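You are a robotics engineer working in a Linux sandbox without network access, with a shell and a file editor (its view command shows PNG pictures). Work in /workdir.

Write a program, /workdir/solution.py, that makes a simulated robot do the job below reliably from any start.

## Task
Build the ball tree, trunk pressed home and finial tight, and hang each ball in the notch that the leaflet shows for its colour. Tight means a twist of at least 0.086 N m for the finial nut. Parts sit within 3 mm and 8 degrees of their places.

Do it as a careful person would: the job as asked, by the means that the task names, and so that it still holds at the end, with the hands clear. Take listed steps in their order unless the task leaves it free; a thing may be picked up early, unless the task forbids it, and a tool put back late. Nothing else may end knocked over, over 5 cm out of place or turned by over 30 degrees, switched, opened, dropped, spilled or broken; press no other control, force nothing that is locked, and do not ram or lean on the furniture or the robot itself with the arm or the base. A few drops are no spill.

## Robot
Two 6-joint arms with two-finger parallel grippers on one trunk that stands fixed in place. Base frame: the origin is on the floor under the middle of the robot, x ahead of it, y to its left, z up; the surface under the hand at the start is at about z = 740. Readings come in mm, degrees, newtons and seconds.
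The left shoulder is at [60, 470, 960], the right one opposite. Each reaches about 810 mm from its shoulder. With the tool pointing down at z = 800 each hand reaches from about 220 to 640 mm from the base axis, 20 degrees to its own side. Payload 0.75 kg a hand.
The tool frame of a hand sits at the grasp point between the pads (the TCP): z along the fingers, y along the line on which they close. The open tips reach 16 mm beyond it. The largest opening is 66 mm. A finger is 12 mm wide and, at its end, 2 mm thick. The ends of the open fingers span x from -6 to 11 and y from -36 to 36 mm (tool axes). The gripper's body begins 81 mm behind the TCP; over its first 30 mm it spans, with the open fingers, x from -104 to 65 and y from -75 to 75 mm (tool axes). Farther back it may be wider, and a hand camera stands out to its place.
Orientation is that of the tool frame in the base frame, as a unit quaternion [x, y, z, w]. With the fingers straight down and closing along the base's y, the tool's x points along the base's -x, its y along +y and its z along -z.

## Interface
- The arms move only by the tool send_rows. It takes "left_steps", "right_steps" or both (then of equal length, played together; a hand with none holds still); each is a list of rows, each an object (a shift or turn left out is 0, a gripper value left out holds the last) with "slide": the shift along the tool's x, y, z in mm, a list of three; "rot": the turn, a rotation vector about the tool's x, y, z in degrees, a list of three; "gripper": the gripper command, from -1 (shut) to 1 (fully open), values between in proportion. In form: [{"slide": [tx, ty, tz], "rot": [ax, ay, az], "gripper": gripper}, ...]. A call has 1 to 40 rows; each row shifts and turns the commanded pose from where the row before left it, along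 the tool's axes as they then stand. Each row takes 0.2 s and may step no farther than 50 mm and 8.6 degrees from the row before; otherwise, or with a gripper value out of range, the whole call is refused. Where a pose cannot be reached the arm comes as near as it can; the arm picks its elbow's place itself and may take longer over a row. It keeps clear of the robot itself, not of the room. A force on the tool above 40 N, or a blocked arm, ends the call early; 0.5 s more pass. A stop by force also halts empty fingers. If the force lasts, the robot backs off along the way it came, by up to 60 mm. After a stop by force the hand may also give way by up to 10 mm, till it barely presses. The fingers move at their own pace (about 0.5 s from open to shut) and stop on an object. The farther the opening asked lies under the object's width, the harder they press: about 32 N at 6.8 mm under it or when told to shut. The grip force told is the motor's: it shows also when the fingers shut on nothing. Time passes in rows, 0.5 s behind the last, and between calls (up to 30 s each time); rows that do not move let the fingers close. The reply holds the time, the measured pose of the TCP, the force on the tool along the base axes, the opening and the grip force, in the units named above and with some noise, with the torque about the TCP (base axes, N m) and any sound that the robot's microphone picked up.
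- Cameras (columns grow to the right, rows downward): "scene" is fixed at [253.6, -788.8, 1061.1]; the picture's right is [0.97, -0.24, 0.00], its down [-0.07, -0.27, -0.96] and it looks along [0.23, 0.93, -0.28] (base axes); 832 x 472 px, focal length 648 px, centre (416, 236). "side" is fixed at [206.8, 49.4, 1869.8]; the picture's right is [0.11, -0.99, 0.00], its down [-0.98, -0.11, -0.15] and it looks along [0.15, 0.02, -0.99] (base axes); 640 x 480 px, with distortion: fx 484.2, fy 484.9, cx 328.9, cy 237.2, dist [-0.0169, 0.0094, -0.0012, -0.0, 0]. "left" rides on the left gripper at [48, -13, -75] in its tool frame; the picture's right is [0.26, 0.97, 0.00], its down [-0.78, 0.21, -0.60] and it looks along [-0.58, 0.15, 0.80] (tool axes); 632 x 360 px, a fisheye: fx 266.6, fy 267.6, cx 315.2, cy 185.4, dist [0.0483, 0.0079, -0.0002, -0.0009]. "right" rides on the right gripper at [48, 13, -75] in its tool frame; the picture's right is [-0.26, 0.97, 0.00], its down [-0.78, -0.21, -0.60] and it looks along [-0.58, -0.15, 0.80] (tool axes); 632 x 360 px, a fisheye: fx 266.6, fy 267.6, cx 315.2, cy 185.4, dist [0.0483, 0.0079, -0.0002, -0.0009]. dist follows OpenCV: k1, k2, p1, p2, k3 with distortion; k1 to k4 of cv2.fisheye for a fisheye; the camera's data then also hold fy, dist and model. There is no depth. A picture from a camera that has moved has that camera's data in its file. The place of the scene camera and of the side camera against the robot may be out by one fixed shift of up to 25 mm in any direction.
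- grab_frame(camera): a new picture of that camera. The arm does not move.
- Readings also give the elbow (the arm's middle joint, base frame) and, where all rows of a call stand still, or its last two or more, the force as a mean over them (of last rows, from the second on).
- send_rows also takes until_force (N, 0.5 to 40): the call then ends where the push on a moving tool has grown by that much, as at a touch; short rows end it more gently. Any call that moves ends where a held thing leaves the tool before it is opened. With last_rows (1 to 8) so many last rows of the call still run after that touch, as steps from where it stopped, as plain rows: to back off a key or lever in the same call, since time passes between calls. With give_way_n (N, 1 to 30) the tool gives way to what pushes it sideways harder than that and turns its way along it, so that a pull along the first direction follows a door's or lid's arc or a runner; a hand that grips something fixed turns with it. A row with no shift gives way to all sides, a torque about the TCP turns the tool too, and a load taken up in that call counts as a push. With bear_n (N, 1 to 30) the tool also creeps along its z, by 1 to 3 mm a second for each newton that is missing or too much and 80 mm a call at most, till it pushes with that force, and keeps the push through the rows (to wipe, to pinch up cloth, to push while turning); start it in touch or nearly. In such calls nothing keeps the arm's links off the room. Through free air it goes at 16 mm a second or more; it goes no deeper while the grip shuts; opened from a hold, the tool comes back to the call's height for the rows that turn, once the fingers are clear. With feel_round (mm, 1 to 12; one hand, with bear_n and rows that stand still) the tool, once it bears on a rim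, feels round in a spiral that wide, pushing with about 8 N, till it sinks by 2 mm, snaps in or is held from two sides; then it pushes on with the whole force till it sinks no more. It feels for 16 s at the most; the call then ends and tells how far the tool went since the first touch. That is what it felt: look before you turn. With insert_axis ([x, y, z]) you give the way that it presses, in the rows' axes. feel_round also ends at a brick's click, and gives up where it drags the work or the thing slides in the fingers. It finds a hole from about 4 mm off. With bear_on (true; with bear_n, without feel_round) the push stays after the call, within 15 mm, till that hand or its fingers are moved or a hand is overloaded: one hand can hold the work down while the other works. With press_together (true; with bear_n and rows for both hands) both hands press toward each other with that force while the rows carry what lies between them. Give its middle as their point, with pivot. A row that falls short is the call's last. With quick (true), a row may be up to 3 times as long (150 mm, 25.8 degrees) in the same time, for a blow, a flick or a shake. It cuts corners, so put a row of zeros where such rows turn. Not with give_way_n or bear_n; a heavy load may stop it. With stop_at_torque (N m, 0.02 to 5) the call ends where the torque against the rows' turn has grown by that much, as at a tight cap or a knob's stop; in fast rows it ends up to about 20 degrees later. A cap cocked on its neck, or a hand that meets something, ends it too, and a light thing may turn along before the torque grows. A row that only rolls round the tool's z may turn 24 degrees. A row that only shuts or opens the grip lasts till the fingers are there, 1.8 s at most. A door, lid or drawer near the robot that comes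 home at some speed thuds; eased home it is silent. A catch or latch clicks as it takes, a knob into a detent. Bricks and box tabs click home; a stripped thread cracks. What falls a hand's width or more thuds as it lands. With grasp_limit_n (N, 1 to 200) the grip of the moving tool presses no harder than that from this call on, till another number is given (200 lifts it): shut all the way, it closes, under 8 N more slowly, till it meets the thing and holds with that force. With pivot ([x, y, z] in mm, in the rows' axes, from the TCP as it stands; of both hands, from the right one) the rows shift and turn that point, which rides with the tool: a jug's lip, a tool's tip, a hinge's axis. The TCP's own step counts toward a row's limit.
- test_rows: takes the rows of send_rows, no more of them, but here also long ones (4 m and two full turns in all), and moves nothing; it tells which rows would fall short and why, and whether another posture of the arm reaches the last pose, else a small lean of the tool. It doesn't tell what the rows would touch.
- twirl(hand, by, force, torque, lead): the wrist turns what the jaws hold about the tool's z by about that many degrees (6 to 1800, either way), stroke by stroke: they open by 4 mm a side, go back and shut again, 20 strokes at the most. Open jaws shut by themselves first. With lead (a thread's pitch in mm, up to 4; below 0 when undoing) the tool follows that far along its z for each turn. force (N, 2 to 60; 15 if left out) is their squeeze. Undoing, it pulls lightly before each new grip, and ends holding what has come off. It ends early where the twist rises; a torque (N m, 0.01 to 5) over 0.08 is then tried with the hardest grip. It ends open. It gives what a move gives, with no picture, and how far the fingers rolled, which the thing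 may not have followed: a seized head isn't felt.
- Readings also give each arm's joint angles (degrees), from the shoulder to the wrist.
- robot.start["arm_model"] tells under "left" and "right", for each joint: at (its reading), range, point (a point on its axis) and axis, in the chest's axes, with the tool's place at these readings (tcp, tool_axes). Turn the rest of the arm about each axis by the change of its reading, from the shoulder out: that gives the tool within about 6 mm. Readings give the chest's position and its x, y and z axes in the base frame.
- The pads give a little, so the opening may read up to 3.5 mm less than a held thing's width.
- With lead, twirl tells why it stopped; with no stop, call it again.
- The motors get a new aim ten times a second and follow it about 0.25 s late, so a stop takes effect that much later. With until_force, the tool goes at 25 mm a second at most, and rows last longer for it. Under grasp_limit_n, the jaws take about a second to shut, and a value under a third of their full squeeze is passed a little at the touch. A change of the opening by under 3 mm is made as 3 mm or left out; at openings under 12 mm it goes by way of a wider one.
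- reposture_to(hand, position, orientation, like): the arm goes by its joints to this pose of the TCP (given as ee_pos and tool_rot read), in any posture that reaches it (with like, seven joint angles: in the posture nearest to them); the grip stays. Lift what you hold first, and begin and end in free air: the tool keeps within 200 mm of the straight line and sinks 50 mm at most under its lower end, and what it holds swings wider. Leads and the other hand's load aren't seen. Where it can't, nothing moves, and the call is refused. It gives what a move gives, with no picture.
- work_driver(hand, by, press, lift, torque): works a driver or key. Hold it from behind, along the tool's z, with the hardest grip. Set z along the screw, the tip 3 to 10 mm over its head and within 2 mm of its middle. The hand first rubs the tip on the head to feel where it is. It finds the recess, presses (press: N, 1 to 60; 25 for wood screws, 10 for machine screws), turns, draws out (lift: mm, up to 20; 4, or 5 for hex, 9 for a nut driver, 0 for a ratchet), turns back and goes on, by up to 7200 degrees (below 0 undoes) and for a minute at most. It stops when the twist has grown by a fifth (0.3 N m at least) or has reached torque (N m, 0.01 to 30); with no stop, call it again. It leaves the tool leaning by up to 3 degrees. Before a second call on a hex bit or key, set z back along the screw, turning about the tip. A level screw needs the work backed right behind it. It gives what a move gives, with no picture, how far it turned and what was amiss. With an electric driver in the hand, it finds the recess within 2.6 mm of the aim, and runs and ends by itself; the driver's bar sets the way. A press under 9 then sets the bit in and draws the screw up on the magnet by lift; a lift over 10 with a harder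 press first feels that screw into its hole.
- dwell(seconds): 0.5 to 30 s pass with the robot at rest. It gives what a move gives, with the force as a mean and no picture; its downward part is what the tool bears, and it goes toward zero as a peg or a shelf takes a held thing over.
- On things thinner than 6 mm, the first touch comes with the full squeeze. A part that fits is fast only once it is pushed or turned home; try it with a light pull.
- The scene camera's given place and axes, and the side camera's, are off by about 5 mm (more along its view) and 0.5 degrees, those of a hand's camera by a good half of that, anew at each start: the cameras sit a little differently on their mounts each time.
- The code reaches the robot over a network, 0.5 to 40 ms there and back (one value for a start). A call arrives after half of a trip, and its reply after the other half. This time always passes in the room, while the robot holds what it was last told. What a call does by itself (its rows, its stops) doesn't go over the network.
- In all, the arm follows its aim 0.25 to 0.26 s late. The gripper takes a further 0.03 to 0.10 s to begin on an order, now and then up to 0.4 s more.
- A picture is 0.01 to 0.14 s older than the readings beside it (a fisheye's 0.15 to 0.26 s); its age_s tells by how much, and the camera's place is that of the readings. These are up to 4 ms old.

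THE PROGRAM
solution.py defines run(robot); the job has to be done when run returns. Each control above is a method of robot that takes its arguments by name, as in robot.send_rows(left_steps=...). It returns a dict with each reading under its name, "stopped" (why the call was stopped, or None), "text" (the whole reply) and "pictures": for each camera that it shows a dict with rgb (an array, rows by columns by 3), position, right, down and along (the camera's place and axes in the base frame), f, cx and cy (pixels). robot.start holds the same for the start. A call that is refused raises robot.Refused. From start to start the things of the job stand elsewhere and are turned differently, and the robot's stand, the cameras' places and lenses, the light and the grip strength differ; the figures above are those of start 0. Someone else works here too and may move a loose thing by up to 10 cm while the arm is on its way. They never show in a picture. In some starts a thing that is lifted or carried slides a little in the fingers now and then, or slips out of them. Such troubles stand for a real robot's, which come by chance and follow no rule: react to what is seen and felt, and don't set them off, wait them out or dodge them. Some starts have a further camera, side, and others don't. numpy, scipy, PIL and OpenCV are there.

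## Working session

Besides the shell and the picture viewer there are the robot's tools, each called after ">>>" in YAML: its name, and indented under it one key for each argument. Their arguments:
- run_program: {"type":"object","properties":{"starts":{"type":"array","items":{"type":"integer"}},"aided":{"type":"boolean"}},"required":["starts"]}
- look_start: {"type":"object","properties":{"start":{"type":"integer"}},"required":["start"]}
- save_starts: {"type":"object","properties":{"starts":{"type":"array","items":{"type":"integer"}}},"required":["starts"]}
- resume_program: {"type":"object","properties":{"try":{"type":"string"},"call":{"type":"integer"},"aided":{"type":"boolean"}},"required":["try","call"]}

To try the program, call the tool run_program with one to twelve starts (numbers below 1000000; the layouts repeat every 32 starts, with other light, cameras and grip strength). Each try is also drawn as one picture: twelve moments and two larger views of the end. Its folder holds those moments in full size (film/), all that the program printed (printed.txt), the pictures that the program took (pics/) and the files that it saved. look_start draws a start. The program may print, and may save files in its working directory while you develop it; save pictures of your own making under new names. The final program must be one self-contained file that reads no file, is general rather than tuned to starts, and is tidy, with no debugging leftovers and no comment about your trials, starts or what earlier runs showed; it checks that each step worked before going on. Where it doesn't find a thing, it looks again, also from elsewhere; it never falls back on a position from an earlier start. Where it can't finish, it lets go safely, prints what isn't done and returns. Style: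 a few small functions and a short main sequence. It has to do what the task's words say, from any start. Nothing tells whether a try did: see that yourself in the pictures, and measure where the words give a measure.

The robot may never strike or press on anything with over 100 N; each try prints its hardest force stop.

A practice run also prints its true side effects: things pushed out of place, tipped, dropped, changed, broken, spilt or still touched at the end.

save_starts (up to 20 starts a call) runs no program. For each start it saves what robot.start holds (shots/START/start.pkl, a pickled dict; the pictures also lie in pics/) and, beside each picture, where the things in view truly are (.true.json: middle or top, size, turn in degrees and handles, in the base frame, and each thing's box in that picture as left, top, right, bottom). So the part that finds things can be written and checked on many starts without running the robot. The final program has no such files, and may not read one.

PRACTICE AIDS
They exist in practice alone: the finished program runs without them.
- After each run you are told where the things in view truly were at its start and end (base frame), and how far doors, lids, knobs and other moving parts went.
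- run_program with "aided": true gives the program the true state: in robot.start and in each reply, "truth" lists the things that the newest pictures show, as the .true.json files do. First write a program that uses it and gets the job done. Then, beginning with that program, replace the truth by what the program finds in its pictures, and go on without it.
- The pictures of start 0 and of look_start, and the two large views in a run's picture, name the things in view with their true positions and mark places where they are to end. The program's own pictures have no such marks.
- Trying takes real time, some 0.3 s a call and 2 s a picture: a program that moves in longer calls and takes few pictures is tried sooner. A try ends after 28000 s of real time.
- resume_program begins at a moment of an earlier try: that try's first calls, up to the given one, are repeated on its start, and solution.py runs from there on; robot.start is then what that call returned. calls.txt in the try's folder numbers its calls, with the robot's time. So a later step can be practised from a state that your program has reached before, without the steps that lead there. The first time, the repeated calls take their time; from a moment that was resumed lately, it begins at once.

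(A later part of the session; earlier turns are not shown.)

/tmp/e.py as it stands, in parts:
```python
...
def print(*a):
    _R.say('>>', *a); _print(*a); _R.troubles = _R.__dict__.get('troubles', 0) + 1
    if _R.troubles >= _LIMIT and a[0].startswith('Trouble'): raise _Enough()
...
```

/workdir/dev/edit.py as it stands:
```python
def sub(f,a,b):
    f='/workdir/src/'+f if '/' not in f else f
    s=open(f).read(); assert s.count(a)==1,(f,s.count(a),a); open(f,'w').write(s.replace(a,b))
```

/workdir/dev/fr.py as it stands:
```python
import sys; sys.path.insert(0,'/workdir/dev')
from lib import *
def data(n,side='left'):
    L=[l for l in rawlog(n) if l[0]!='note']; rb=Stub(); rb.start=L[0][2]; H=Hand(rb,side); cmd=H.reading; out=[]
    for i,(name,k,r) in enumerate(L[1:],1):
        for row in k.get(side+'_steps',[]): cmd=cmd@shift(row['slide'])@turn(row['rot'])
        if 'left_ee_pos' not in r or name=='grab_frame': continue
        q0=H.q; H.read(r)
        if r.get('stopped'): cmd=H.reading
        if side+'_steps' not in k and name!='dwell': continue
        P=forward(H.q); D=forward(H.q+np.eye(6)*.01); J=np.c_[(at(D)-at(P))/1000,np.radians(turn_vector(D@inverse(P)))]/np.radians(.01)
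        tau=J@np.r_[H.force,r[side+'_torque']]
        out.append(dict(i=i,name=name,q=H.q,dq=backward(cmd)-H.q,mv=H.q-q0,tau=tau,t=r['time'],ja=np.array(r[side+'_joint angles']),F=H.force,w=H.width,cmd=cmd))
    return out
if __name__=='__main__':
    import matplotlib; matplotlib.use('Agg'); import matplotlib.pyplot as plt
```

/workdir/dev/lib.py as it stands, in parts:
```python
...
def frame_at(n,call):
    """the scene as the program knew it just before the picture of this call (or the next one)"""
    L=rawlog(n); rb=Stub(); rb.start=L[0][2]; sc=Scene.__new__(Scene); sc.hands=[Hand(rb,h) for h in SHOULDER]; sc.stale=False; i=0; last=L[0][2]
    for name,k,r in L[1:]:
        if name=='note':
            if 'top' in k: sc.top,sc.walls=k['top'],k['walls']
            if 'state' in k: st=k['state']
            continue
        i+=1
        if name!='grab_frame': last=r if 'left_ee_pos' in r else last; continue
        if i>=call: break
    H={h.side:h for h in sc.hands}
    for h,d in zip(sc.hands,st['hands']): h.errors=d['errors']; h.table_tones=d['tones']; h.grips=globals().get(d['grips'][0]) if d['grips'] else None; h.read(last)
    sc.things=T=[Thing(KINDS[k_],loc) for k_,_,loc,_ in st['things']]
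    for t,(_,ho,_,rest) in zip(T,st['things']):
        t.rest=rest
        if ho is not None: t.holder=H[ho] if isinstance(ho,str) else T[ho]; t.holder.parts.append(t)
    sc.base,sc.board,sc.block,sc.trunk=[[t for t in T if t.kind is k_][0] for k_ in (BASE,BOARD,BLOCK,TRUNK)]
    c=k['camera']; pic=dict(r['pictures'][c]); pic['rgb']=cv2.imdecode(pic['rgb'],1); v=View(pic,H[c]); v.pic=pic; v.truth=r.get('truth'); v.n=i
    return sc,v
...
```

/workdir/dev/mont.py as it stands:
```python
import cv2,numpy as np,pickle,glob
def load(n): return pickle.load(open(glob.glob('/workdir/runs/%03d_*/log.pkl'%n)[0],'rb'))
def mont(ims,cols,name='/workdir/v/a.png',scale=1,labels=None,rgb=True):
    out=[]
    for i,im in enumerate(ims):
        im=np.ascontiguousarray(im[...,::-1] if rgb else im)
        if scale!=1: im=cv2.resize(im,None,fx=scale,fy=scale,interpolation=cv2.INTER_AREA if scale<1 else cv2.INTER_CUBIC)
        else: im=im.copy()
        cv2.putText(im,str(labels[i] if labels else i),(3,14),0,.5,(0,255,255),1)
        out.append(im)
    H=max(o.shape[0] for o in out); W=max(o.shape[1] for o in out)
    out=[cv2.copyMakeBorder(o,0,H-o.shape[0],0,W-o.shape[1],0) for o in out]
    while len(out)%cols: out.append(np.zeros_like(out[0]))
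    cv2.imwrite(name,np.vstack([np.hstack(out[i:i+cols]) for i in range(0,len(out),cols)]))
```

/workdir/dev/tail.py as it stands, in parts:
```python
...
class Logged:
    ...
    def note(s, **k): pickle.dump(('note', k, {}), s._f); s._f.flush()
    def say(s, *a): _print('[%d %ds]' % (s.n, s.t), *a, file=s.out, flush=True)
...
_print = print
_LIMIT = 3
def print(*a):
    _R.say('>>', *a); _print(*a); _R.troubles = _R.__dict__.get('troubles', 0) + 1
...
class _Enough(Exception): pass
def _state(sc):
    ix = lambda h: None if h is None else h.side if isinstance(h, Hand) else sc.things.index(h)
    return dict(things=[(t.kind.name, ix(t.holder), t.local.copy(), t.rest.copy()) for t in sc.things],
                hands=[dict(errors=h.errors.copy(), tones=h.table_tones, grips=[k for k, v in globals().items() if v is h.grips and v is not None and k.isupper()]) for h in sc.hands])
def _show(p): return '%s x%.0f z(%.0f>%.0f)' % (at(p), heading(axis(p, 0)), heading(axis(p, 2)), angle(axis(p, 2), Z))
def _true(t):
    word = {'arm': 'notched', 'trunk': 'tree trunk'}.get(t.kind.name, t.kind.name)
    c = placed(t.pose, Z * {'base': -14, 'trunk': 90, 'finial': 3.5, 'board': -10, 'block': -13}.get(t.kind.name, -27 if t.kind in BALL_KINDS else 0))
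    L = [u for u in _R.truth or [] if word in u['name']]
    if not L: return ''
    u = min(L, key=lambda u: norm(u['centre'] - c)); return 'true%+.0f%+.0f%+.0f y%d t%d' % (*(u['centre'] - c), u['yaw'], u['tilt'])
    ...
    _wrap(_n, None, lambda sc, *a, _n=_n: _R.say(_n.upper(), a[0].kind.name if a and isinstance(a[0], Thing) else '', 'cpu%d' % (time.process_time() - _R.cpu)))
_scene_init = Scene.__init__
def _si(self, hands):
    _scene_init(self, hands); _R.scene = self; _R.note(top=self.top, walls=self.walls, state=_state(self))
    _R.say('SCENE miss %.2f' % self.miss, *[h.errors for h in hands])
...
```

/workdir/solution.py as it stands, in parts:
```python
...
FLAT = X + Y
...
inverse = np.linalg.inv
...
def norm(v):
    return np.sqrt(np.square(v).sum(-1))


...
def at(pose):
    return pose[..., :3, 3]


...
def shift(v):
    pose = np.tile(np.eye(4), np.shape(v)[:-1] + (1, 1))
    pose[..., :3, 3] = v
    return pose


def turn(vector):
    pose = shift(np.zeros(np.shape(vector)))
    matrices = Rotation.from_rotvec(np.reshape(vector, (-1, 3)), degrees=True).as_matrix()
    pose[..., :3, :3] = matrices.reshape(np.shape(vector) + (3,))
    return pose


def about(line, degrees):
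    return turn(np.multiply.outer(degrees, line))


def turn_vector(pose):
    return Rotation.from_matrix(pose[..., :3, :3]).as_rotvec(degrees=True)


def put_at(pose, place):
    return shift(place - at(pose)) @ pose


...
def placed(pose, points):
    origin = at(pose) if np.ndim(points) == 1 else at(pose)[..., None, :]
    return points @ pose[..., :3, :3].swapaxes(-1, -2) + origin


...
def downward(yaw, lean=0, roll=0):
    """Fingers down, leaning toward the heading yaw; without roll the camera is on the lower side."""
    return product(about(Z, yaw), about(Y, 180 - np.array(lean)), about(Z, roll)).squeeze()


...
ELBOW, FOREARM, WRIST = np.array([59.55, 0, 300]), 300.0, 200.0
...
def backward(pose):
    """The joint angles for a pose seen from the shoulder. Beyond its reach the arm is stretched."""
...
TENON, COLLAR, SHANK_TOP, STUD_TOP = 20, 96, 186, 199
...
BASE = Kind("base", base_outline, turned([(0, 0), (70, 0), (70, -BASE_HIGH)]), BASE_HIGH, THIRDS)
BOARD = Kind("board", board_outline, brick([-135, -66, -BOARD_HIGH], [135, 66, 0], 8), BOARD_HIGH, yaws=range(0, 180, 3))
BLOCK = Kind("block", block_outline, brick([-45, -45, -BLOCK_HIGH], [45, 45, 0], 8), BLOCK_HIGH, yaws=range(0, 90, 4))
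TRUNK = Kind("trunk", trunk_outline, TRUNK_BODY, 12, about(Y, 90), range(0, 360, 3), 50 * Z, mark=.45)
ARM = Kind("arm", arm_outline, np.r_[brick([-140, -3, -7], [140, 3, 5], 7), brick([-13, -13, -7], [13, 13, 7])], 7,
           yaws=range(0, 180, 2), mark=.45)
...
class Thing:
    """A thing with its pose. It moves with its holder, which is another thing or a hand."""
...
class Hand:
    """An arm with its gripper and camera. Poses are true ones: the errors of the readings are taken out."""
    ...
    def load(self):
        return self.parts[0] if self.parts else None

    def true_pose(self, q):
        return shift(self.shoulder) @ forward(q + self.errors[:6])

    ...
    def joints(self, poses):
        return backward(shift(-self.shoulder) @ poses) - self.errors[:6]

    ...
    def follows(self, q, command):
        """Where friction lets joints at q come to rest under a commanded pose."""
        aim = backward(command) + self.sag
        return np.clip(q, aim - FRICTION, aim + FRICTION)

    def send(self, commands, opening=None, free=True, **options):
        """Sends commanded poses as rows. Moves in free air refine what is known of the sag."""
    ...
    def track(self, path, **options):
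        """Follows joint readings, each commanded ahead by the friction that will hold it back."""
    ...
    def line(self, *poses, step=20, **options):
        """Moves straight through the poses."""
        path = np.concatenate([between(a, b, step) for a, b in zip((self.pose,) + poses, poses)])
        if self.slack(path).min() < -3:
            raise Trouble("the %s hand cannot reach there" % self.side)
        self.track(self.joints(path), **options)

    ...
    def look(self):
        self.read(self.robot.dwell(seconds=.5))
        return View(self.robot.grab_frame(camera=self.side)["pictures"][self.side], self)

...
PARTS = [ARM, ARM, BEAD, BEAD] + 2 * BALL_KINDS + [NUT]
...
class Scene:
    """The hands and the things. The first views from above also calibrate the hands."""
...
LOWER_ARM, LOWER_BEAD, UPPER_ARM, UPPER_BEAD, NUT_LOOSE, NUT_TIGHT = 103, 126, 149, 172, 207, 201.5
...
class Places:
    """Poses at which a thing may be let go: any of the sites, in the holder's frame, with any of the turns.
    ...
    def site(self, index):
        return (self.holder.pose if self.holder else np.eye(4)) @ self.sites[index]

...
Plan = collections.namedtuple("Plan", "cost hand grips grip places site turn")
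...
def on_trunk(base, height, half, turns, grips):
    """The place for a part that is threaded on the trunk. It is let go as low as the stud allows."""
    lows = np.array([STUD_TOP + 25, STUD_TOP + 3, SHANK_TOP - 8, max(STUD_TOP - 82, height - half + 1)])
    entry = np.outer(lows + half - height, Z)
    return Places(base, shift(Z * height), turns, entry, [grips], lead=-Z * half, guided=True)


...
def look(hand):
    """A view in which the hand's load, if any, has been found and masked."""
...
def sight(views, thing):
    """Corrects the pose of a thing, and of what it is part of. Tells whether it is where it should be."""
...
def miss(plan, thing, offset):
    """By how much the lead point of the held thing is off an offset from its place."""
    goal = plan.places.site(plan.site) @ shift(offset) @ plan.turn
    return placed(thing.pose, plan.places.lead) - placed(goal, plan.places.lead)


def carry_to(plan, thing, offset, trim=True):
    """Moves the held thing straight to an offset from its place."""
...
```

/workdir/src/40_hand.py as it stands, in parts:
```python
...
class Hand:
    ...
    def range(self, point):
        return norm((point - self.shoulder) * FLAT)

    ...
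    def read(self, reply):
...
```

View /workdir/v/a.png

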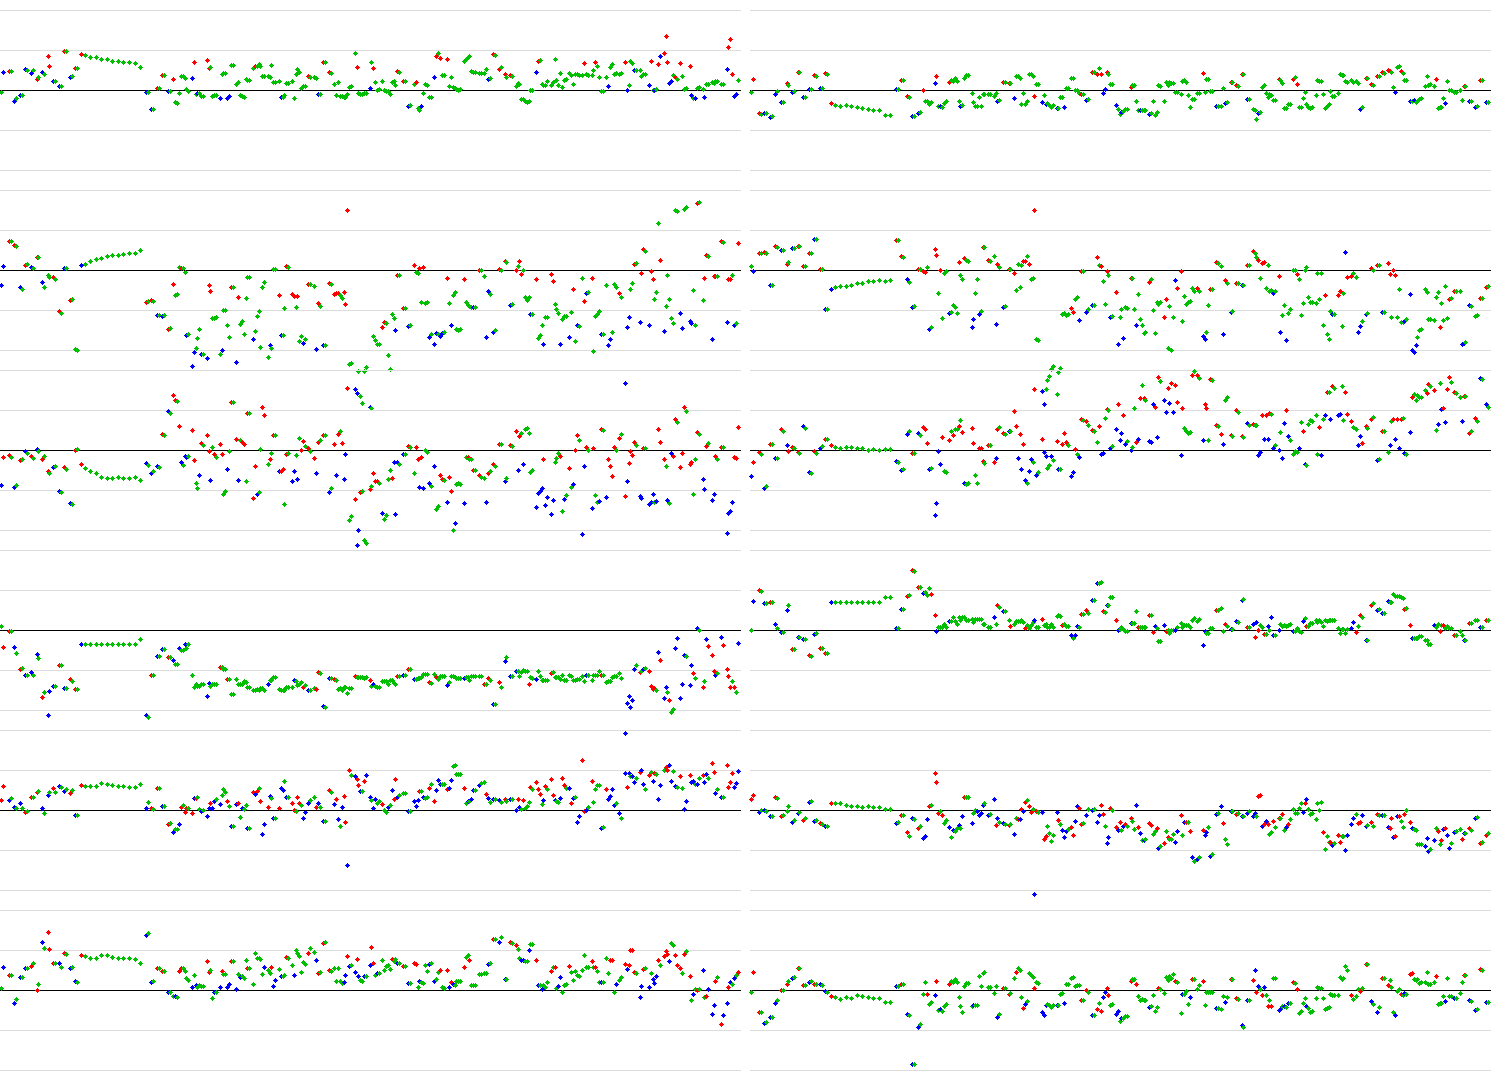

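```bash
cd /workdir && cat > /tmp/a.py <<'E'
import sys; sys.path.insert(0,'/workdir/dev')
exec(open('/workdir/dev/fr.py').read().split("if __name__")[0])
np.set_printoptions(precision=2)
for s in (0,4,9,18,21,27):
    D=[d for d in data((27,s)) if d['name']!='dwell' and d['i']>78]; out=[]
    for j in range(6):
        rev=[];same=[]
        for a,b in zip(D,D[1:]):
            if abs(a['F'][2])>4.5 or abs(b['F'][2])>4.5 or abs(b['mv']).max()>2.5 or abs(a['mv']).max()>8: continue
            if abs(a['mv'][j])>.1 and abs(b['mv'][j])>.1:
                (same if a['mv'][j]*b['mv'][j]>0 else rev).append((b['dq'][j]-a['dq'][j])*np.sign(b['mv'][j]))
        f=lambda v:'%.2f~%.2f(%d)'%(np.median(v),np.std(v),len(v)) if len(v)>1 else '-'
        out.append('j%d rev %s same %s'%(j,f(rev),f(same)))
    print(s,' | '.join(out))
D=data((27,4))
for d in D:
    if 112<d['i']<134: print(d['i'],d['name'][:2],'mv',d['mv'],'dq',d['dq'],d['F'])
E
python3 /tmp/a.py
```

```text
0 j0 rev 0.59~0.14(10) same -0.02~0.29(19) | j1 rev 1.15~0.52(10) same -0.06~0.27(30) | j2 rev 0.81~0.31(40) same -0.07~0.32(59) | j3 rev -0.08~0.16(15) same -0.20~0.21(23) | j4 rev 0.11~0.23(45) same -0.07~0.22(46) | j5 rev 0.15~0.24(17) same -0.06~0.20(37)
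4 j0 rev 0.54~0.08(27) same -0.03~0.10(18) | j1 rev 1.28~0.15(10) same -0.10~0.20(31) | j2 rev 0.82~0.22(45) same -0.08~0.26(58) | j3 rev -0.01~0.17(9) same -0.17~0.15(14) | j4 rev 0.02~0.19(41) same -0.09~0.15(38) | j5 rev 0.40~0.21(30) same -0.09~0.22(35)
9 j0 rev 0.56~0.11(21) same -0.08~0.21(18) | j1 rev 1.05~0.48(19) same -0.15~0.30(35) | j2 rev 0.73~0.40(67) same -0.13~0.30(69) | j3 rev -0.01~0.19(17) same -0.13~0.18(27) | j4 rev 0.03~0.21(66) same -0.10~0.18(67) | j5 rev 0.43~0.23(40) same -0.10~0.20(49)
18 j0 rev 0.53~0.36(7) same -0.02~0.04(5) | j1 rev -0.48~0.38(2) same -0.11~0.19(19) | j2 rev 0.67~0.32(59) same -0.12~0.39(34) | j3 rev -0.15~0.47(13) same -0.19~0.44(7) | j4 rev 0.07~0.24(45) same -0.13~0.22(40) | j5 rev -0.12~0.76(12) same -0.12~0.49(10)
21 j0 rev 0.64~0.23(10) same -0.05~0.29(22) | j1 rev 1.16~0.50(17) same -0.07~0.25(48) | j2 rev 0.75~0.31(73) same -0.11~0.31(83) | j3 rev -0.05~0.21(44) same -0.14~0.23(57) | j4 rev 0.07~0.23(65) same -0.09~0.23(66) | j5 rev 0.17~0.31(46) same -0.04~0.29(66)
27 j0 rev 0.48~0.09(37) same -0.08~0.07(25) | j1 rev 1.01~0.49(11) same -0.06~0.23(37) | j2 rev 0.86~0.46(47) same -0.08~0.33(75) | j3 rev -0.01~0.36(37) same -0.06~0.26(36) | j4 rev 0.07~0.24(63) same -0.14~0.22(51) | j5 rev 0.48~0.46(35) same 0.01~0.34(38)
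113 se mv [ 0.56  0.   -0.04 -0.81  0.05  0.61] dq [ 0.37 -1.3   0.8   0.14 -0.4   0.43] [ 8.1 -3.4 -0.4]
114 se mv [ 0.03 -0.06 -0.01 -0.02 -0.09  0.18] dq [ 0.42 -0.29 -0.34  0.17 -0.11  0.31] [-4.4  1.9 -1.9]
115 se mv [-0.01  1.04  4.    0.22 -5.26 -0.07] dq [ 0.03  0.04  1.    0.13 -0.61  0.12] [0.7 0.1 1.2]
116 se mv [ 0.02 -0.02  0.53 -0.08 -0.41  0.04] dq [-0.33  0.01  0.63  0.19 -0.34 -0.25] [ 2.9 -0.5  0.9]
117 se mv [-0.06  0.59 -1.14  0.06  0.86 -0.13] dq [-0.3   0.26 -0.44  0.15  0.16 -0.26] [-7.6  3.1 -1.4]
118 se mv [-0.02  0.03 -0.06 -0.    0.04 -0.02] dq [-0.35  0.16 -0.26  0.14  0.08 -0.3 ] [-6.8  2.4 -1.6]
119 se mv [-0.14 -0.01  0.29 -0.05 -0.03 -0.12] dq [-0.24 -0.73  0.28  0.19  0.18 -0.22] [ 6.3 -2.  -0.7]
120 dw mv [-0.01 -0.04  0.06 -0.   -0.03 -0.  ] dq [-0.23 -0.69  0.22  0.19  0.21 -0.22] [ 7.1 -2.1  0.3]
122 se mv [ 0.04 -0.81  1.21 -0.04 -1.12  0.36] dq [-0.02 -1.14  0.44  0.27 -0.14  0.06] [ 8.  -2.6 -0.2]
123 se mv [-0.05  0.01 -0.06  0.09  0.1  -0.44] dq [ 0.01 -0.58  0.11  0.3  -0.18 -0.12] [ 0.   0.9 -1.7]
124 se mv [-0.01  0.13  0.77  0.13 -1.49  0.2 ] dq [ 0.05  0.55  1.1   0.09 -0.79  0.34] [1.7 0.2 9.7]
125 dw mv [-0.01  0.01  0.   -0.   -0.01 -0.01] dq [ 0.06  0.54  1.1   0.09 -0.78  0.35] [ 1.4 -0.8  9. ]
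127 se mv [-0.02 -0.59  0.1  -0.06  0.59  0.17] dq [ 0.12 -1.17 -0.02  0.02 -0.15  0.36] [ 4.3 -2.  -2. ]
128 se mv [ 0.16  0.12 -0.52 -0.05  0.09  0.15] dq [ 0.52  0.26 -0.42  0.17 -0.14  0.47] [-6.6  1.2 -0.9]
129 se mv [ 0.14  0.23 -0.26 -0.03 -0.12  0.15] dq [ 0.47  0.16 -0.27  0.19 -0.04  0.42] [-5.2  0.8 -1.8]
130 se mv [ 0.02  0.05 -0.09 -0.01  0.46  0.01] dq [ 0.48 -1.    0.66  0.21 -0.22  0.42] [ 7.2 -3.  -0.7]
131 se mv [-0.01 -0.02  0.25 -0.   -0.23  0.01] dq [ 0.51 -0.69  0.42  0.21 -0.29  0.46] [ 7.8 -1.6  0.7]
132 se mv [ 0.07  0.04 -0.35  0.05  0.06  0.05] dq [ 0.47  0.02 -0.15  0.16 -0.18  0.43] [-6.6  2.  -2.4]
133 se mv [ 0.03 -0.21  1.09 -0.16 -2.08  0.19] dq [ 0.1   0.83  1.22  0.34 -0.43 -0.01] [ 2.5 -1.4 12.4]
```

```bash
cd /workdir && cat src/*.py > solution.py && cat >> solution.py <<'E'

def run(robot):
    np.set_printoptions(suppress=True, precision=2, linewidth=200)
    h = Hand(robot, "left"); f = open('out.txt','w')
    h.line(shift(Z*25)@h.pose)
    h.track(np.linspace(h.q, h.joints(put_at(downward(-30), [470,200,990])), 25))
    def rep(tag):
        print(tag, '%.1f' % h.reply['time'], at(h.reading)-at(h.command), backward(h.command)-h.q, np.round(h.force), file=f, flush=True)
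    def go(v, n, rest=0, dw=2):
        c = h.command; h.send([shift(np.array(v)*k/n)@c for k in range(1,n+1)]+[shift(v)@c]*rest, free=False); rep('%s/%d+%d' % (v,n,rest))
        for i in range(dw): h.read(robot.dwell(seconds=.5)); rep('    dwell')
    go([0,0,-30],4); go([0,0,-30],4,5,1); go([0,0,-30],15,0,1)
    for i in range(4): go([0,0,-2],1,0,0)
    for i in range(8): go([0,0,2],1,0,0)
    go([0,0,30],4); go([0,0,30],4,5,1)
    for i in range(5): go([0,0,0],1,0,0)
    for i in range(7): go([1.5,-.9,0],1,0,0)
    for i in range(7): go([-1.5,.9,0],1,0,0)
E
```

```text
(no output)
```

>>> run_program:
  starts: [4]
  aided: true

```text
start 4: the program ran to its end; ended at 47 s after 45 calls; force stops 0; side effects: none; picture: runs/028_start4/film.png
truly, at the start (base frame, mm): tree base middle [509.0, 309.0, 754.0], turned -49.0 degrees; notched arm middle [487.0, 457.0, 747.0], turned -2.0 degrees; green bead middle [293.0, 377.0, 756.0], turned 79.0 degrees; red ball middle [405.0, 101.0, 782.0], turned -171.0 degrees; red ball middle [481.0, 123.0, 782.0], turned -135.0 degrees; cream ball middle [625.0, -36.0, 759.0], turned 89.0 degrees; cream ball middle [360.0, -141.0, 782.0], turned -32.0 degrees; notched arm middle [516.0, 507.0, 747.0], turned 2.0 degrees; green bead middle [374.0, 739.0, 756.0], turned -16.0 degrees; blue ball middle [538.0, -118.0, 782.0], turned -157.0 degrees; blue ball middle [564.0, 158.0, 782.0], turned 103.0 degrees; yellow ball middle [464.0, -114.0, 782.0], turned -57.0 degrees; yellow ball middle [386.0, -46.0, 791.0], turned 0.0 degrees; tree trunk middle [453.0, 606.0, 856.0], turned -116.0 degrees; finial nut middle [319.0, 586.0, 753.0], turned 2.0 degrees; ball board middle [420.0, -10.0, 750.0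], turned -90.0 degrees
truly, at the end (base frame, mm): tree base middle [509.0, 309.0, 754.0], turned -49.0 degrees; notched arm middle [487.0, 457.0, 747.0], turned -2.0 degrees; green bead middle [293.0, 377.0, 756.0], turned 79.0 degrees; red ball middle [405.0, 101.0, 782.0], turned -171.0 degrees; red ball middle [481.0, 123.0, 782.0], turned -135.0 degrees; cream ball middle [625.0, -36.0, 759.0], turned 89.0 degrees; cream ball middle [360.0, -141.0, 782.0], turned -32.0 degrees; notched arm middle [516.0, 507.0, 747.0], turned 2.0 degrees; green bead middle [374.0, 739.0, 756.0], turned -16.0 degrees; blue ball middle [538.0, -118.0, 782.0], turned -157.0 degrees; blue ball middle [564.0, 158.0, 782.0], turned 103.0 degrees; yellow ball middle [464.0, -114.0, 782.0], turned -57.0 degrees; yellow ball middle [386.0, -46.0, 791.0], turned 0.0 degrees; tree trunk middle [453.0, 606.0, 856.0], turned -116.0 degrees; finial nut middle [319.0, 586.0, 753.0], turned 2.0 degrees; ball board middle [420.0, -10.0, 750.0], turned -90.0 degrees
```

```bash
cd /workdir && cat runs/028_start4/out.txt
```

```text
[0, 0, -30]/4+0 8.2 [1.72 1.38 5.93] [-0.18  0.67  0.04 -0.17  0.15  0.31] [ 1. -1.  2.]
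    dwell 9.2 [1.62 1.48 5.53] [-0.18  0.69 -0.07 -0.17  0.24  0.31] [ 1. -1.  2.]
    dwell 10.2 [1.62 1.38 5.33] [-0.18  0.58  0.06 -0.13  0.1   0.19] [-0.  0.  2.]
[0, 0, -30]/4+5 12.5 [2.12 0.78 5.23] [-0.14  0.57  0.06 -0.17  0.23  0.25] [ 1. -1.  2.]
    dwell 13.5 [2.02 0.88 4.93] [-0.16  0.51  0.1  -0.13  0.13  0.22] [ 0. -1.  3.]
[0, 0, -30]/15+0 17.1 [ 2.82 -0.22  5.13] [-0.11  0.33  0.45 -0.14 -0.04  0.18] [-0. -2.  2.]
    dwell 18.1 [ 2.72 -0.12  4.93] [-0.11  0.35  0.39 -0.14  0.01  0.18] [ 0. -0.  2.]
[0, 0, -2]/1+0 18.8 [ 2.92 -0.62  5.23] [-0.06  0.36  0.43 -0.18  0.07  0.24] [ 1. -1.  2.]
[0, 0, -2]/1+0 19.5 [ 2.62 -0.12  5.23] [-0.09  0.46  0.24 -0.18  0.15  0.21] [ 1. -0.  2.]
[0, 0, -2]/1+0 20.2 [ 2.72 -0.42  5.73] [-0.07  0.45  0.37 -0.18  0.04  0.23] [ 1. -0.  2.]
[0, 0, -2]/1+0 20.9 [2.22 0.08 5.43] [-0.08  0.57  0.1  -0.18  0.18  0.22] [ 1. -0.  2.]
[0, 0, 2]/1+0 21.6 [1.72 0.38 3.23] [-0.06  0.37  0.   -0.21  0.23  0.25] [-2.  1.  1.]
[0, 0, 2]/1+0 22.3 [1.12 0.78 1.33] [-0.08  0.32 -0.29 -0.18  0.46  0.22] [-1. -0.  0.]
[0, 0, 2]/1+0 23.1 [ 0.12  1.38 -0.87] [-0.07  0.17 -0.46 -0.18  0.42  0.23] [-1.  1. -1.]
[0, 0, 2]/1+0 23.8 [-0.98  1.98 -2.77] [-0.06  0.05 -0.64 -0.18  0.36  0.24] [-2.  3. -0.]
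[0, 0, 2]/1+0 24.5 [-1.78  2.78 -4.37] [-0.09 -0.08 -0.74 -0.18  0.22  0.21] [-3.  2. -2.]
[0, 0, 2]/1+0 25.2 [-1.18  1.98 -4.27] [-0.05 -0.26 -0.42 -0.18  0.08  0.25] [-5.  3. -2.]
[0, 0, 2]/1+0 25.9 [-0.88  2.48 -5.47] [-0.07 -0.34 -0.51 -0.29  0.22  0.26] [-3.  2. -3.]
[0, 0, 2]/1+0 26.6 [-1.18  2.38 -6.77] [-0.06 -0.45 -0.58 -0.25  0.29  0.26] [-4.  2. -2.]
[0, 0, 30]/4+0 27.9 [ -2.38   3.38 -11.07] [-0.11 -0.64 -1.09 -0.17  0.42  0.17] [-0. -0. -2.]
    dwell 28.9 [ -2.38   3.28 -10.57] [-0.08 -0.55 -1.15 -0.21  0.49  0.21] [ 0.  0. -2.]
    dwell 29.9 [ -2.18   3.28 -10.37] [-0.09 -0.58 -1.06 -0.21  0.43  0.19] [ 1. -1. -3.]
[0, 0, 30]/4+5 32.2 [ -1.18   2.58 -11.77] [-0.11 -0.79 -0.96 -0.17  0.43  0.16] [-0.  1. -3.]
    dwell 33.2 [ -1.08   2.48 -11.37] [-0.09 -0.73 -0.99 -0.21  0.51  0.18] [ 1.  0. -3.]
[0, 0, 0]/1+0 34.0 [ -0.78   2.48 -11.07] [-0.11 -0.77 -0.86 -0.21  0.42  0.16] [ 0.  0. -3.]
[0, 0, 0]/1+0 34.7 [ -0.78   2.38 -10.87] [-0.08 -0.7  -0.94 -0.24  0.54  0.19] [ 1.  0. -3.]
[0, 0, 0]/1+0 35.4 [ -0.68   2.28 -10.57] [-0.08 -0.72 -0.85 -0.24  0.47  0.19] [ 1. -1. -3.]
[0, 0, 0]/1+0 36.1 [ -0.68   2.08 -10.37] [-0.06 -0.74 -0.78 -0.24  0.42  0.21] [ 1.  0. -2.]
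[0, 0, 0]/1+0 36.8 [ -0.68   1.98 -10.17] [-0.05 -0.74 -0.73 -0.24  0.37  0.22] [ 0.  0. -2.]
[1.5, -0.9, 0]/1+0 37.5 [-0.98  1.98 -6.97] [-0.03 -0.32 -0.82 -0.24  0.4   0.24] [-4.  2. -2.]
[1.5, -0.9, 0]/1+0 38.2 [-0.58  1.58 -2.57] [-0.    0.04 -0.56 -0.28  0.25  0.27] [-5.  3. -2.]
[1.5, -0.9, 0]/1+0 39.0 [-1.28  1.88 -0.37] [-0.    0.46 -0.84 -0.24  0.36  0.27] [-6.  5. -3.]
[1.5, -0.9, 0]/1+0 39.7 [-1.28  1.78  0.83] [ 0.02  0.56 -0.78 -0.28  0.31  0.29] [-7.  6. -2.]
[1.5, -0.9, 0]/1+0 40.4 [-1.18  1.48  0.83] [ 0.04  0.51 -0.7  -0.28  0.28  0.31] [-7.  5. -2.]
[1.5, -0.9, 0]/1+0 41.1 [-0.98  1.38  1.33] [ 0.04  0.47 -0.54 -0.28  0.16  0.31] [-7.  5. -2.]
[1.5, -0.9, 0]/1+0 41.8 [-1.48  1.48  1.13] [ 0.06  0.58 -0.77 -0.28  0.28  0.33] [-7.  4. -1.]
[-1.5, 0.9, 0]/1+0 42.5 [0.12 0.48 1.13] [ 0.06  0.13 -0.01 -0.28 -0.03  0.32] [-3.  2.  0.]
[-1.5, 0.9, 0]/1+0 43.2 [ 1.72 -0.22 -0.17] [ 0.02 -0.29  0.46 -0.28 -0.07  0.29] [ 4. -3.  1.]
[-1.5, 0.9, 0]/1+0 43.9 [ 1.52  0.08 -4.77] [-0.01 -0.69  0.23 -0.24  0.07  0.26] [ 7. -5.  1.]
[-1.5, 0.9, 0]/1+0 44.6 [ 2.02 -0.22 -7.47] [ 0.   -1.08  0.38 -0.28  0.07  0.27] [ 8. -6.  0.]
[-1.5, 0.9, 0]/1+0 45.4 [ 2.02 -0.42 -6.67] [-0.02 -1.06  0.49 -0.17 -0.02  0.24] [ 8. -6.  1.]
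[-1.5, 0.9, 0]/1+0 46.1 [ 2.12 -0.12 -7.37] [-0.04 -0.97  0.2  -0.21  0.29  0.11] [ 8. -6.  1.]
[-1.5, 0.9, 0]/1+0 46.8 [ 2.02 -0.02 -7.17] [-0.02 -1.05  0.36 -0.28  0.06  0.15] [ 8. -6.  2.]
```

```bash
cd /workdir && cat src/*.py > solution.py && cat >> solution.py <<'E'

def run(robot):
    np.set_printoptions(suppress=True, precision=2, linewidth=200)
    h = Hand(robot, "left"); f = open('out.txt','w')
    h.line(shift(Z*25)@h.pose)
    h.track(np.linspace(h.q, h.joints(put_at(downward(0), [500,470,990])), 25))
    h.read(robot.dwell(seconds=3))
    def swing(v):
        c = h.command; w = placed(c, -Z*WRIST); p = at(h.reading); q=h.q; ja=np.array(h.reply['left_joint angles'])
        n = shift(w) @ turn(np.array(v,float)) @ shift(-w) @ c
        h.send([n], free=False); print(v, 'asked', at(n)-at(c), 'got', at(h.reading)-p, 'ja', np.delete(np.array(h.reply['left_joint angles'])-ja,2), 'ja-q', np.delete(np.array(h.reply['left_joint angles']),2)-h.q, file=f)
    for k in (0,1):
        for a in (.1,.1,.1,.2,.2,.3,-.1,-.1,-.2,-.3,.3,-.3,.6,-.6): swing(list(np.eye(3)[k]*a))
E
```

```text
(no output)
```

>>> run_program:
  starts: [4]
  aided: true

```text
start 4: the program ran to its end; ended at 30 s after 31 calls; force stops 0; side effects: none; picture: runs/029_start4/film.png
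truly, at the start (base frame, mm): tree base middle [509.0, 309.0, 754.0], turned -49.0 degrees; notched arm middle [487.0, 457.0, 747.0], turned -2.0 degrees; green bead middle [293.0, 377.0, 756.0], turned 79.0 degrees; red ball middle [405.0, 101.0, 782.0], turned -171.0 degrees; red ball middle [481.0, 123.0, 782.0], turned -135.0 degrees; cream ball middle [625.0, -36.0, 759.0], turned 89.0 degrees; cream ball middle [360.0, -141.0, 782.0], turned -32.0 degrees; notched arm middle [516.0, 507.0, 747.0], turned 2.0 degrees; green bead middle [374.0, 739.0, 756.0], turned -16.0 degrees; blue ball middle [538.0, -118.0, 782.0], turned -157.0 degrees; blue ball middle [564.0, 158.0, 782.0], turned 103.0 degrees; yellow ball middle [464.0, -114.0, 782.0], turned -57.0 degrees; yellow ball middle [386.0, -46.0, 791.0], turned 0.0 degrees; tree trunk middle [453.0, 606.0, 856.0], turned -116.0 degrees; finial nut middle [319.0, 586.0, 753.0], turned 2.0 degrees; ball board middle [420.0, -10.0, 750.0], turned -90.0 degrees
truly, at the end (base frame, mm): tree base middle [509.0, 309.0, 754.0], turned -49.0 degrees; notched arm middle [487.0, 457.0, 747.0], turned -2.0 degrees; green bead middle [293.0, 377.0, 756.0], turned 79.0 degrees; red ball middle [405.0, 101.0, 782.0], turned -171.0 degrees; red ball middle [481.0, 123.0, 782.0], turned -135.0 degrees; cream ball middle [625.0, -36.0, 759.0], turned 89.0 degrees; cream ball middle [360.0, -141.0, 782.0], turned -32.0 degrees; notched arm middle [516.0, 507.0, 747.0], turned 2.0 degrees; green bead middle [374.0, 739.0, 756.0], turned -16.0 degrees; blue ball middle [538.0, -118.0, 782.0], turned -157.0 degrees; blue ball middle [564.0, 158.0, 782.0], turned 103.0 degrees; yellow ball middle [464.0, -114.0, 782.0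], turned -57.0 degrees; yellow ball middle [386.0, -46.0, 791.0], turned 0.0 degrees; tree trunk middle [453.0, 606.0, 856.0], turned -116.0 degrees; finial nut middle [319.0, 586.0, 753.0], turned 2.0 degrees; trunk block middle [453.0, 606.0, 753.0], turned -116.0 degrees
```

```bash
cd /workdir && sed 's/np.float64//g' runs/029_start4/out.txt
```

```text
[(0.1), (0.0), (0.0)] asked [ 0.    0.35 -0.  ] got [ 0.   0.5 -0.4] ja [-0.1  0.   0.   0.   0.  -0.1] ja-q [-0.6   0.02 -0.09  1.61  0.1  -1.45]
[(0.1), (0.0), (0.0)] asked [0.   0.35 0.  ] got [ 0.4  0.5 -0.9] ja [ 0.   0.   0.2 -0.2 -0.3  0. ] ja-q [-0.56 -0.08  0.09  1.17 -0.08 -1.38]
[(0.1), (0.0), (0.0)] asked [0.   0.35 0.  ] got [-0.1  0.1 -0.1] ja [0. 0. 0. 0. 0. 0.] ja-q [-0.57 -0.06  0.05  1.17 -0.05 -1.39]
[(0.2), (0.0), (0.0)] asked [0.  0.7 0. ] got [-0.2  1.7 -0.1] ja [ 0.   0.   0.1 -0.5  0.   0. ] ja-q [-0.59 -0.03  0.08  0.21 -0.01 -1.46]
[(0.2), (0.0), (0.0)] asked [0.   0.7  0.01] got [-0.1  0.1 -0.1] ja [0. 0. 0. 0. 0. 0.] ja-q [-0.6  -0.01  0.03  0.21  0.02 -1.47]
[(0.3), (0.0), (0.0)] asked [0.   1.05 0.01] got [0. 0. 0.] ja [0.  0.1 0.  0.  0.  0. ] ja-q [-0.6   0.09  0.03  0.21  0.02 -1.47]
[(-0.1), (-0.0), (-0.0)] asked [ 0.   -0.35 -0.01] got [-0.1  0.1 -0.1] ja [0. 0. 0. 0. 0. 0.] ja-q [-0.61  0.11 -0.01  0.21  0.05 -1.49]
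[(-0.1), (-0.0), (-0.0)] asked [ 0.   -0.35 -0.  ] got [0. 0. 0.] ja [0.  0.  0.  0.  0.1 0. ] ja-q [-0.61  0.11 -0.01  0.21  0.15 -1.49]
[(-0.2), (-0.0), (-0.0)] asked [ 0.   -0.7  -0.01] got [ 0.   0.1 -0.1] ja [0. 0. 0. 0. 0. 0.] ja-q [-0.62  0.11 -0.03  0.21  0.16 -1.5 ]
[(-0.3), (-0.0), (-0.0)] asked [ 0.   -1.05 -0.01] got [0. 0. 0.] ja [0. 0. 0. 0. 0. 0.] ja-q [-0.62  0.11 -0.03  0.21  0.16 -1.5 ]
[(0.3), (0.0), (0.0)] asked [0.   1.05 0.01] got [ 0.   0.  -0.1] ja [0. 0. 0. 0. 0. 0.] ja-q [-0.62  0.02  0.07  0.21  0.03 -1.5 ]
[(-0.3), (-0.0), (-0.0)] asked [ 0.   -1.05 -0.01] got [ 0.  -0.3  0. ] ja [0.  0.  0.  0.1 0.  0. ] ja-q [-0.64  0.02  0.07  0.43  0.03 -1.3 ]
[(0.6), (0.0), (0.0)] asked [0.   2.09 0.02] got [-0.7  0.8 -1.2] ja [ 0.   0.2 -0.1 -0.3  0.2  0. ] ja-q [-0.64  0.09 -0.06 -0.11  0.06 -1.38]
[(-0.6), (-0.0), (-0.0)] asked [ 0.   -2.09 -0.02] got [ 0.  -0.2  0. ] ja [0.  0.  0.  0.1 0.  0. ] ja-q [-0.61  0.09 -0.06 -0.01  0.06 -1.35]
[(0.0), (0.1), (0.0)] asked [-0.35  0.    0.01] got [-0.1 -0.7 -0.1] ja [0.  0.  0.  0.3 0.  0.2] ja-q [-0.68  0.03  0.01  0.64 -0.07 -1.04]
[(0.0), (0.1), (0.0)] asked [-0.35  0.    0.01] got [-0.4 -0.5  0.1] ja [0.  0.  0.  0.1 0.2 0. ] ja-q [-0.66  0.03  0.02  0.85 -0.   -1.04]
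[(0.0), (0.1), (0.0)] asked [-0.35  0.    0.01] got [0. 0. 0.] ja [ 0.   0.   0.   0.   0.  -0.1] ja-q [-0.66  0.03  0.02  0.85 -0.   -1.14]
[(0.0), (0.2), (0.0)] asked [-0.7   0.    0.02] got [ 0.4  0.  -0.1] ja [ 0.   0.   0.   0.  -0.2  0. ] ja-q [-0.66  0.03  0.01  0.85 -0.07 -1.14]
[(0.0), (0.2), (0.0)] asked [-0.7   0.    0.02] got [-0.7 -0.2  0. ] ja [0.  0.  0.  0.  0.3 0. ] ja-q [-0.64  0.01  0.04  0.85 -0.01 -1.11]
[(0.0), (0.3), (0.0)] asked [-1.05  0.    0.03] got [-0.6  0.3  0. ] ja [-0.1  0.   0.   0.1  0.1  0. ] ja-q [-0.78  0.05 -0.02  0.95 -0.   -1.15]
[(-0.0), (-0.1), (-0.0)] asked [ 0.35  0.   -0.01] got [-0.8 -0.3 -0.1] ja [0.  0.  0.  0.  0.2 0. ] ja-q [-0.74  0.04 -0.04  0.95 -0.01 -1.11]
[(-0.0), (-0.1), (-0.0)] asked [ 0.35  0.   -0.01] got [0.  0.1 0. ] ja [0. 0. 0. 0. 0. 0.] ja-q [-0.75  0.04 -0.04  0.95 -0.01 -1.12]
[(-0.0), (-0.2), (-0.0)] asked [ 0.7   0.   -0.02] got [-0.3  0.   0. ] ja [0.  0.  0.  0.  0.1 0. ] ja-q [-0.75  0.02 -0.02  0.95 -0.03 -1.12]
[(-0.0), (-0.3), (-0.0)] asked [ 1.05  0.   -0.02] got [1.5 0.5 0.1] ja [ 0.   0.   0.  -0.1 -0.4  0. ] ja-q [-0.76  0.05 -0.02  0.74  0.01 -1.12]
[(0.0), (0.3), (0.0)] asked [-1.05  0.    0.02] got [ 0.2  0.  -0.1] ja [ 0.   0.   0.   0.  -0.1  0. ] ja-q [-0.81  0.08 -0.09  0.85  0.06 -1.19]
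[(-0.0), (-0.3), (-0.0)] asked [ 1.05  0.   -0.02] got [0. 0. 0.] ja [0. 0. 0. 0. 0. 0.] ja-q [-0.81  0.08 -0.09  0.85  0.06 -1.19]
[(0.0), (0.6), (0.0)] asked [-2.09  0.    0.06] got [-1.4 -0.2 -0.1] ja [0.  0.  0.  0.  0.5 0. ] ja-q [-0.74 -0.04  0.06  0.73 -0.04 -1.09]
[(-0.0), (-0.6), (-0.0)] asked [ 2.09  0.   -0.06] got [1.2 0.4 0.2] ja [ 0.   0.   0.  -0.1 -0.4  0. ] ja-q [-0.84  0.05 -0.02  0.75  0.01 -1.22]
```

```bash
cd /workdir && python3 - <<'E'
import sys; sys.path.insert(0,'dev')
from edit import sub
T='/workdir/dev/tail.py'
sub(T,'''    return dict(things=[(t.kind.name, ix(t.holder), t.local.copy(), t.rest.copy()) for t in sc.things],
                hands=[dict(errors=h.errors.copy(), tones=h.table_tones,''','''    seat = lambda t: t.seat and (ix(t.seat[0].holder), t.seat[0].sites[t.seat[1]], t.seat[0].entry, t.seat[0].lead)
    return dict(things=[(t.kind.name, ix(t.holder), t.local.copy(), t.rest.copy()) for t in sc.things], seats=[seat(t) for t in sc.things], stale=sc.stale,
                order=[[ix(p) for p in t.parts] for t in sc.things],
                hands=[dict(errors=h.errors.copy(), tones=h.table_tones, command=h.command, sag=h.sag.copy(), parked=h.parked,''')
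sub(T,'''_scene_init = Scene.__init__
def _si(self, hands):
    _scene_init(self, hands); _R.scene''','''_KINDS = {k.name: k for k in [BASE, BOARD, BLOCK, TRUNK] + PARTS}
def _restore(sc, st, goals=()):
    T = sc.things; H = {h.side: h for h in sc.hands}; sc.stale = st.get('stale', False)
    if not T: T += [Thing(_KINDS[k], loc) for k, _, loc, _ in st['things']]
    for x in T + sc.hands: x.parts = []
    for i, (t, (_, ho, loc, rest)) in enumerate(zip(T, st['things'])):
        t.holder = None if ho is None else H[ho] if isinstance(ho, str) else T[ho]; t.local, t.rest, t.seat = loc, rest, None
        if t.holder: t.holder.parts.append(t)
        s = st.get('seats', [None] * len(T))[i]
        if s:
            same = [g for g in goals if g.holder is T[s[0]] and np.allclose(g.sites[0], s[1])]
            t.seat = (same[0] if same else Places(T[s[0]], s[1], np.eye(4), s[2], [], lead=s[3])), 0
    for h, d in zip(sc.hands, st['hands']):
        h.errors, h.table_tones, h.grips = d['errors'], d['tones'], globals().get(d['grips'][0]) if d['grips'] else None
        h.command, h.sag, h.parked = d.get('command', h.reading), d.get('sag', np.zeros(6)).copy(), d.get('parked', h.side == 'right')
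    sc.base, sc.board, sc.block, sc.trunk = [[t for t in T if t.kind is k][0] for k in (BASE, BOARD, BLOCK, TRUNK)]
def _notes():
    out = []; n = 0
    with open('/workdir/runs/%03d_start%d/log.pk' % _RESUME[:2], 'rb') as f:
        while True:
            try: name, k, r = pickle.load(f)
            except Exception: return out
            if name == 'note': n = k.get('offset', n); out.append(dict(k, n=n))
            elif name != 'start': n += 1
_top = dict(k=0, depth=0, notes=[], until=-1)
def _toplevel(name):
    f = globals()[name]
    def g(sc, *a, **kw):
        if _top['depth']: return f(sc, *a, **kw)
        _top['k'] += 1; k = _top['k']; goals = [x for x in a if isinstance(x, Places)]
        if k < _top['until']:
            st = next(n for n in _top['notes'] if n.get('end') == k); _restore(sc, st['state'], goals); _R.note(end=k, state=st['state']); return st.get('result')
        if k == _top['until']: _restore(sc, _top['check'], goals)
        _top['depth'] += 1
        try: r = f(sc, *a, **kw)
        finally: _top['depth'] -= 1
        _R.note(end=k, state=_state(sc), result=r if isinstance(r, bool) else None); return r
    globals()[name] = g
_persist = persist
def persist(sc, step, *a, **k):
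    def logged(): _R.note(check=_top['k'], state=_state(sc)); return step()
    return _persist(sc, logged, *a, **k)
for _n in ('bring', 'move_tree', 'persist'): _toplevel(_n)
_scene_init = Scene.__init__
def _si(self, hands):
    if _RESUME:
        N = _top['notes'] = _notes(); first = next(n for n in N if 'top' in n); self.hands, self.things, self.top, self.walls, self.miss = hands, [], first['top'], first['walls'], 0
        _restore(self, first['state']); _R.n = _RESUME[2]; _R.note(offset=_R.n)
        last = [n for n in N if 'state' in n and n['n'] <= _R.n and ('check' in n or _EXPERIMENT)][-1]
        if _EXPERIMENT: _R.scene = self; _R.note(top=self.top, walls=self.walls); _restore(self, last['state']); _EXPERIMENT(self); raise _Enough()
        assert last['n'] == _R.n, last['n']
        _top['until'], _top['check'] = last['check'], last['state']
    else: _scene_init(self, hands)
    _R.scene''')
sub(T,'_LIMIT = 3\n','_LIMIT = 4\n_RESUME = _EXPERIMENT = None\n')
sub('/workdir/dev/lib.py','''            if 'state' in k: st=k['state']
''','''            if 'state' in k: st=k['state']
            i=k.get('offset',i)
''')
E
cat > dev/mk.sh <<'E'
#!/bin/bash
# mk.sh [final | RUN START CALL [experiment file]]
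cd /workdir; cat src/*.py > solution.py; [ "$1" = final ] || cat dev/tail.py >> solution.py
[ -n "$3" ] && echo "_RESUME = ($1, $2, $3)" >> solution.py
[ -n "$4" ] && cat $4 >> solution.py
python3 -c "import solution" && wc -l solution.py
E
cat > dev/x1.py <<'E'
def _EXPERIMENT(sc):
    hand = sc.hands[0]; thing = hand.load; arm = thing.kind is ARM; half = 7 if arm else 16
    places = on_trunk(sc.base, LOWER_ARM if arm else LOWER_BEAD, half, about(Z, range(0, 360, 90)), hand.grips)
    turn_ = min(places.turns, key=lambda t: norm(turn_vector(inverse(places.site(0) @ t) @ thing.pose)))
    plan = Plan(0, hand, hand.grips, None, places, 0, turn_); E = places.entry
    def step(goal):
        point = placed(thing.local, places.lead); command = hand.command
        for _ in range(30):
            command = shift(.6 * (goal - placed(hand.true_pose(hand.follows(hand.q, command)), point))) @ command
        hand.send([command], free=hand.force[2] < 5)
    for mode, aside in [('loop', (0, 0)), ('loop', (0, 0)), ('loop', (1.5, 0)), ('loop', (0, 1.5)), ('loop', (-1.5, 0)), ('loop', (0, -1.5)),
                        ('feel', (0, 0)), ('feel', (1.5, 0)), ('feel', (0, -1.5)), ('feel', (-3.5, 0))]:
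        aside = np.r_[aside, 0]; _R.say('TRIAL', mode, aside)
        carry_to(plan, thing, E[1] + 8 * Z, False); carry_to(plan, thing, E[1] + 5 * Z)
        sight([look(hand)], sc.base); carry_to(plan, thing, E[1] + aside + 3 * Z)
        off = lambda: miss(plan, thing, E[1] + aside) + Z * (STUD_TOP + 3); line = ''
        for k in range(30):
            o = off()
            if o[2] < 176 or hand.force[2] > (20 if mode == 'loop' else 5.5): break
            lead = placed(thing.pose, places.lead)
            if hand.force[2] < 5: step(lead - o * FLAT - 2.5 * Z)
            else: hand.send([shift(-2.5 * Z) @ hand.command], free=False)
            line += ' %.1f,%.1f,%.1f:%.0f' % (*off(), hand.force[2])
        _R.say(line)
        if mode == 'feel' and off()[2] > 176:
            t = _R.t; hand.send([hand.command] * 2, free=False, bear_n=8, feel_round=4, insert_axis=(hand.reading[:3, :3].T @ -Z).tolist())
            _R.say('feel', _R.t - t, off(), hand.force, [l for l in hand.reply['text'].split('\n') if 'f' in l and ': [' not in l and 'grasp' not in l]); hand.command = hand.reading; hand.sag *= 0
        _R.say(_true(thing), _true(sc.trunk))
E
dev/mk.sh 27 0 307 dev/x1.py
```

```text
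1920 solution.py
```

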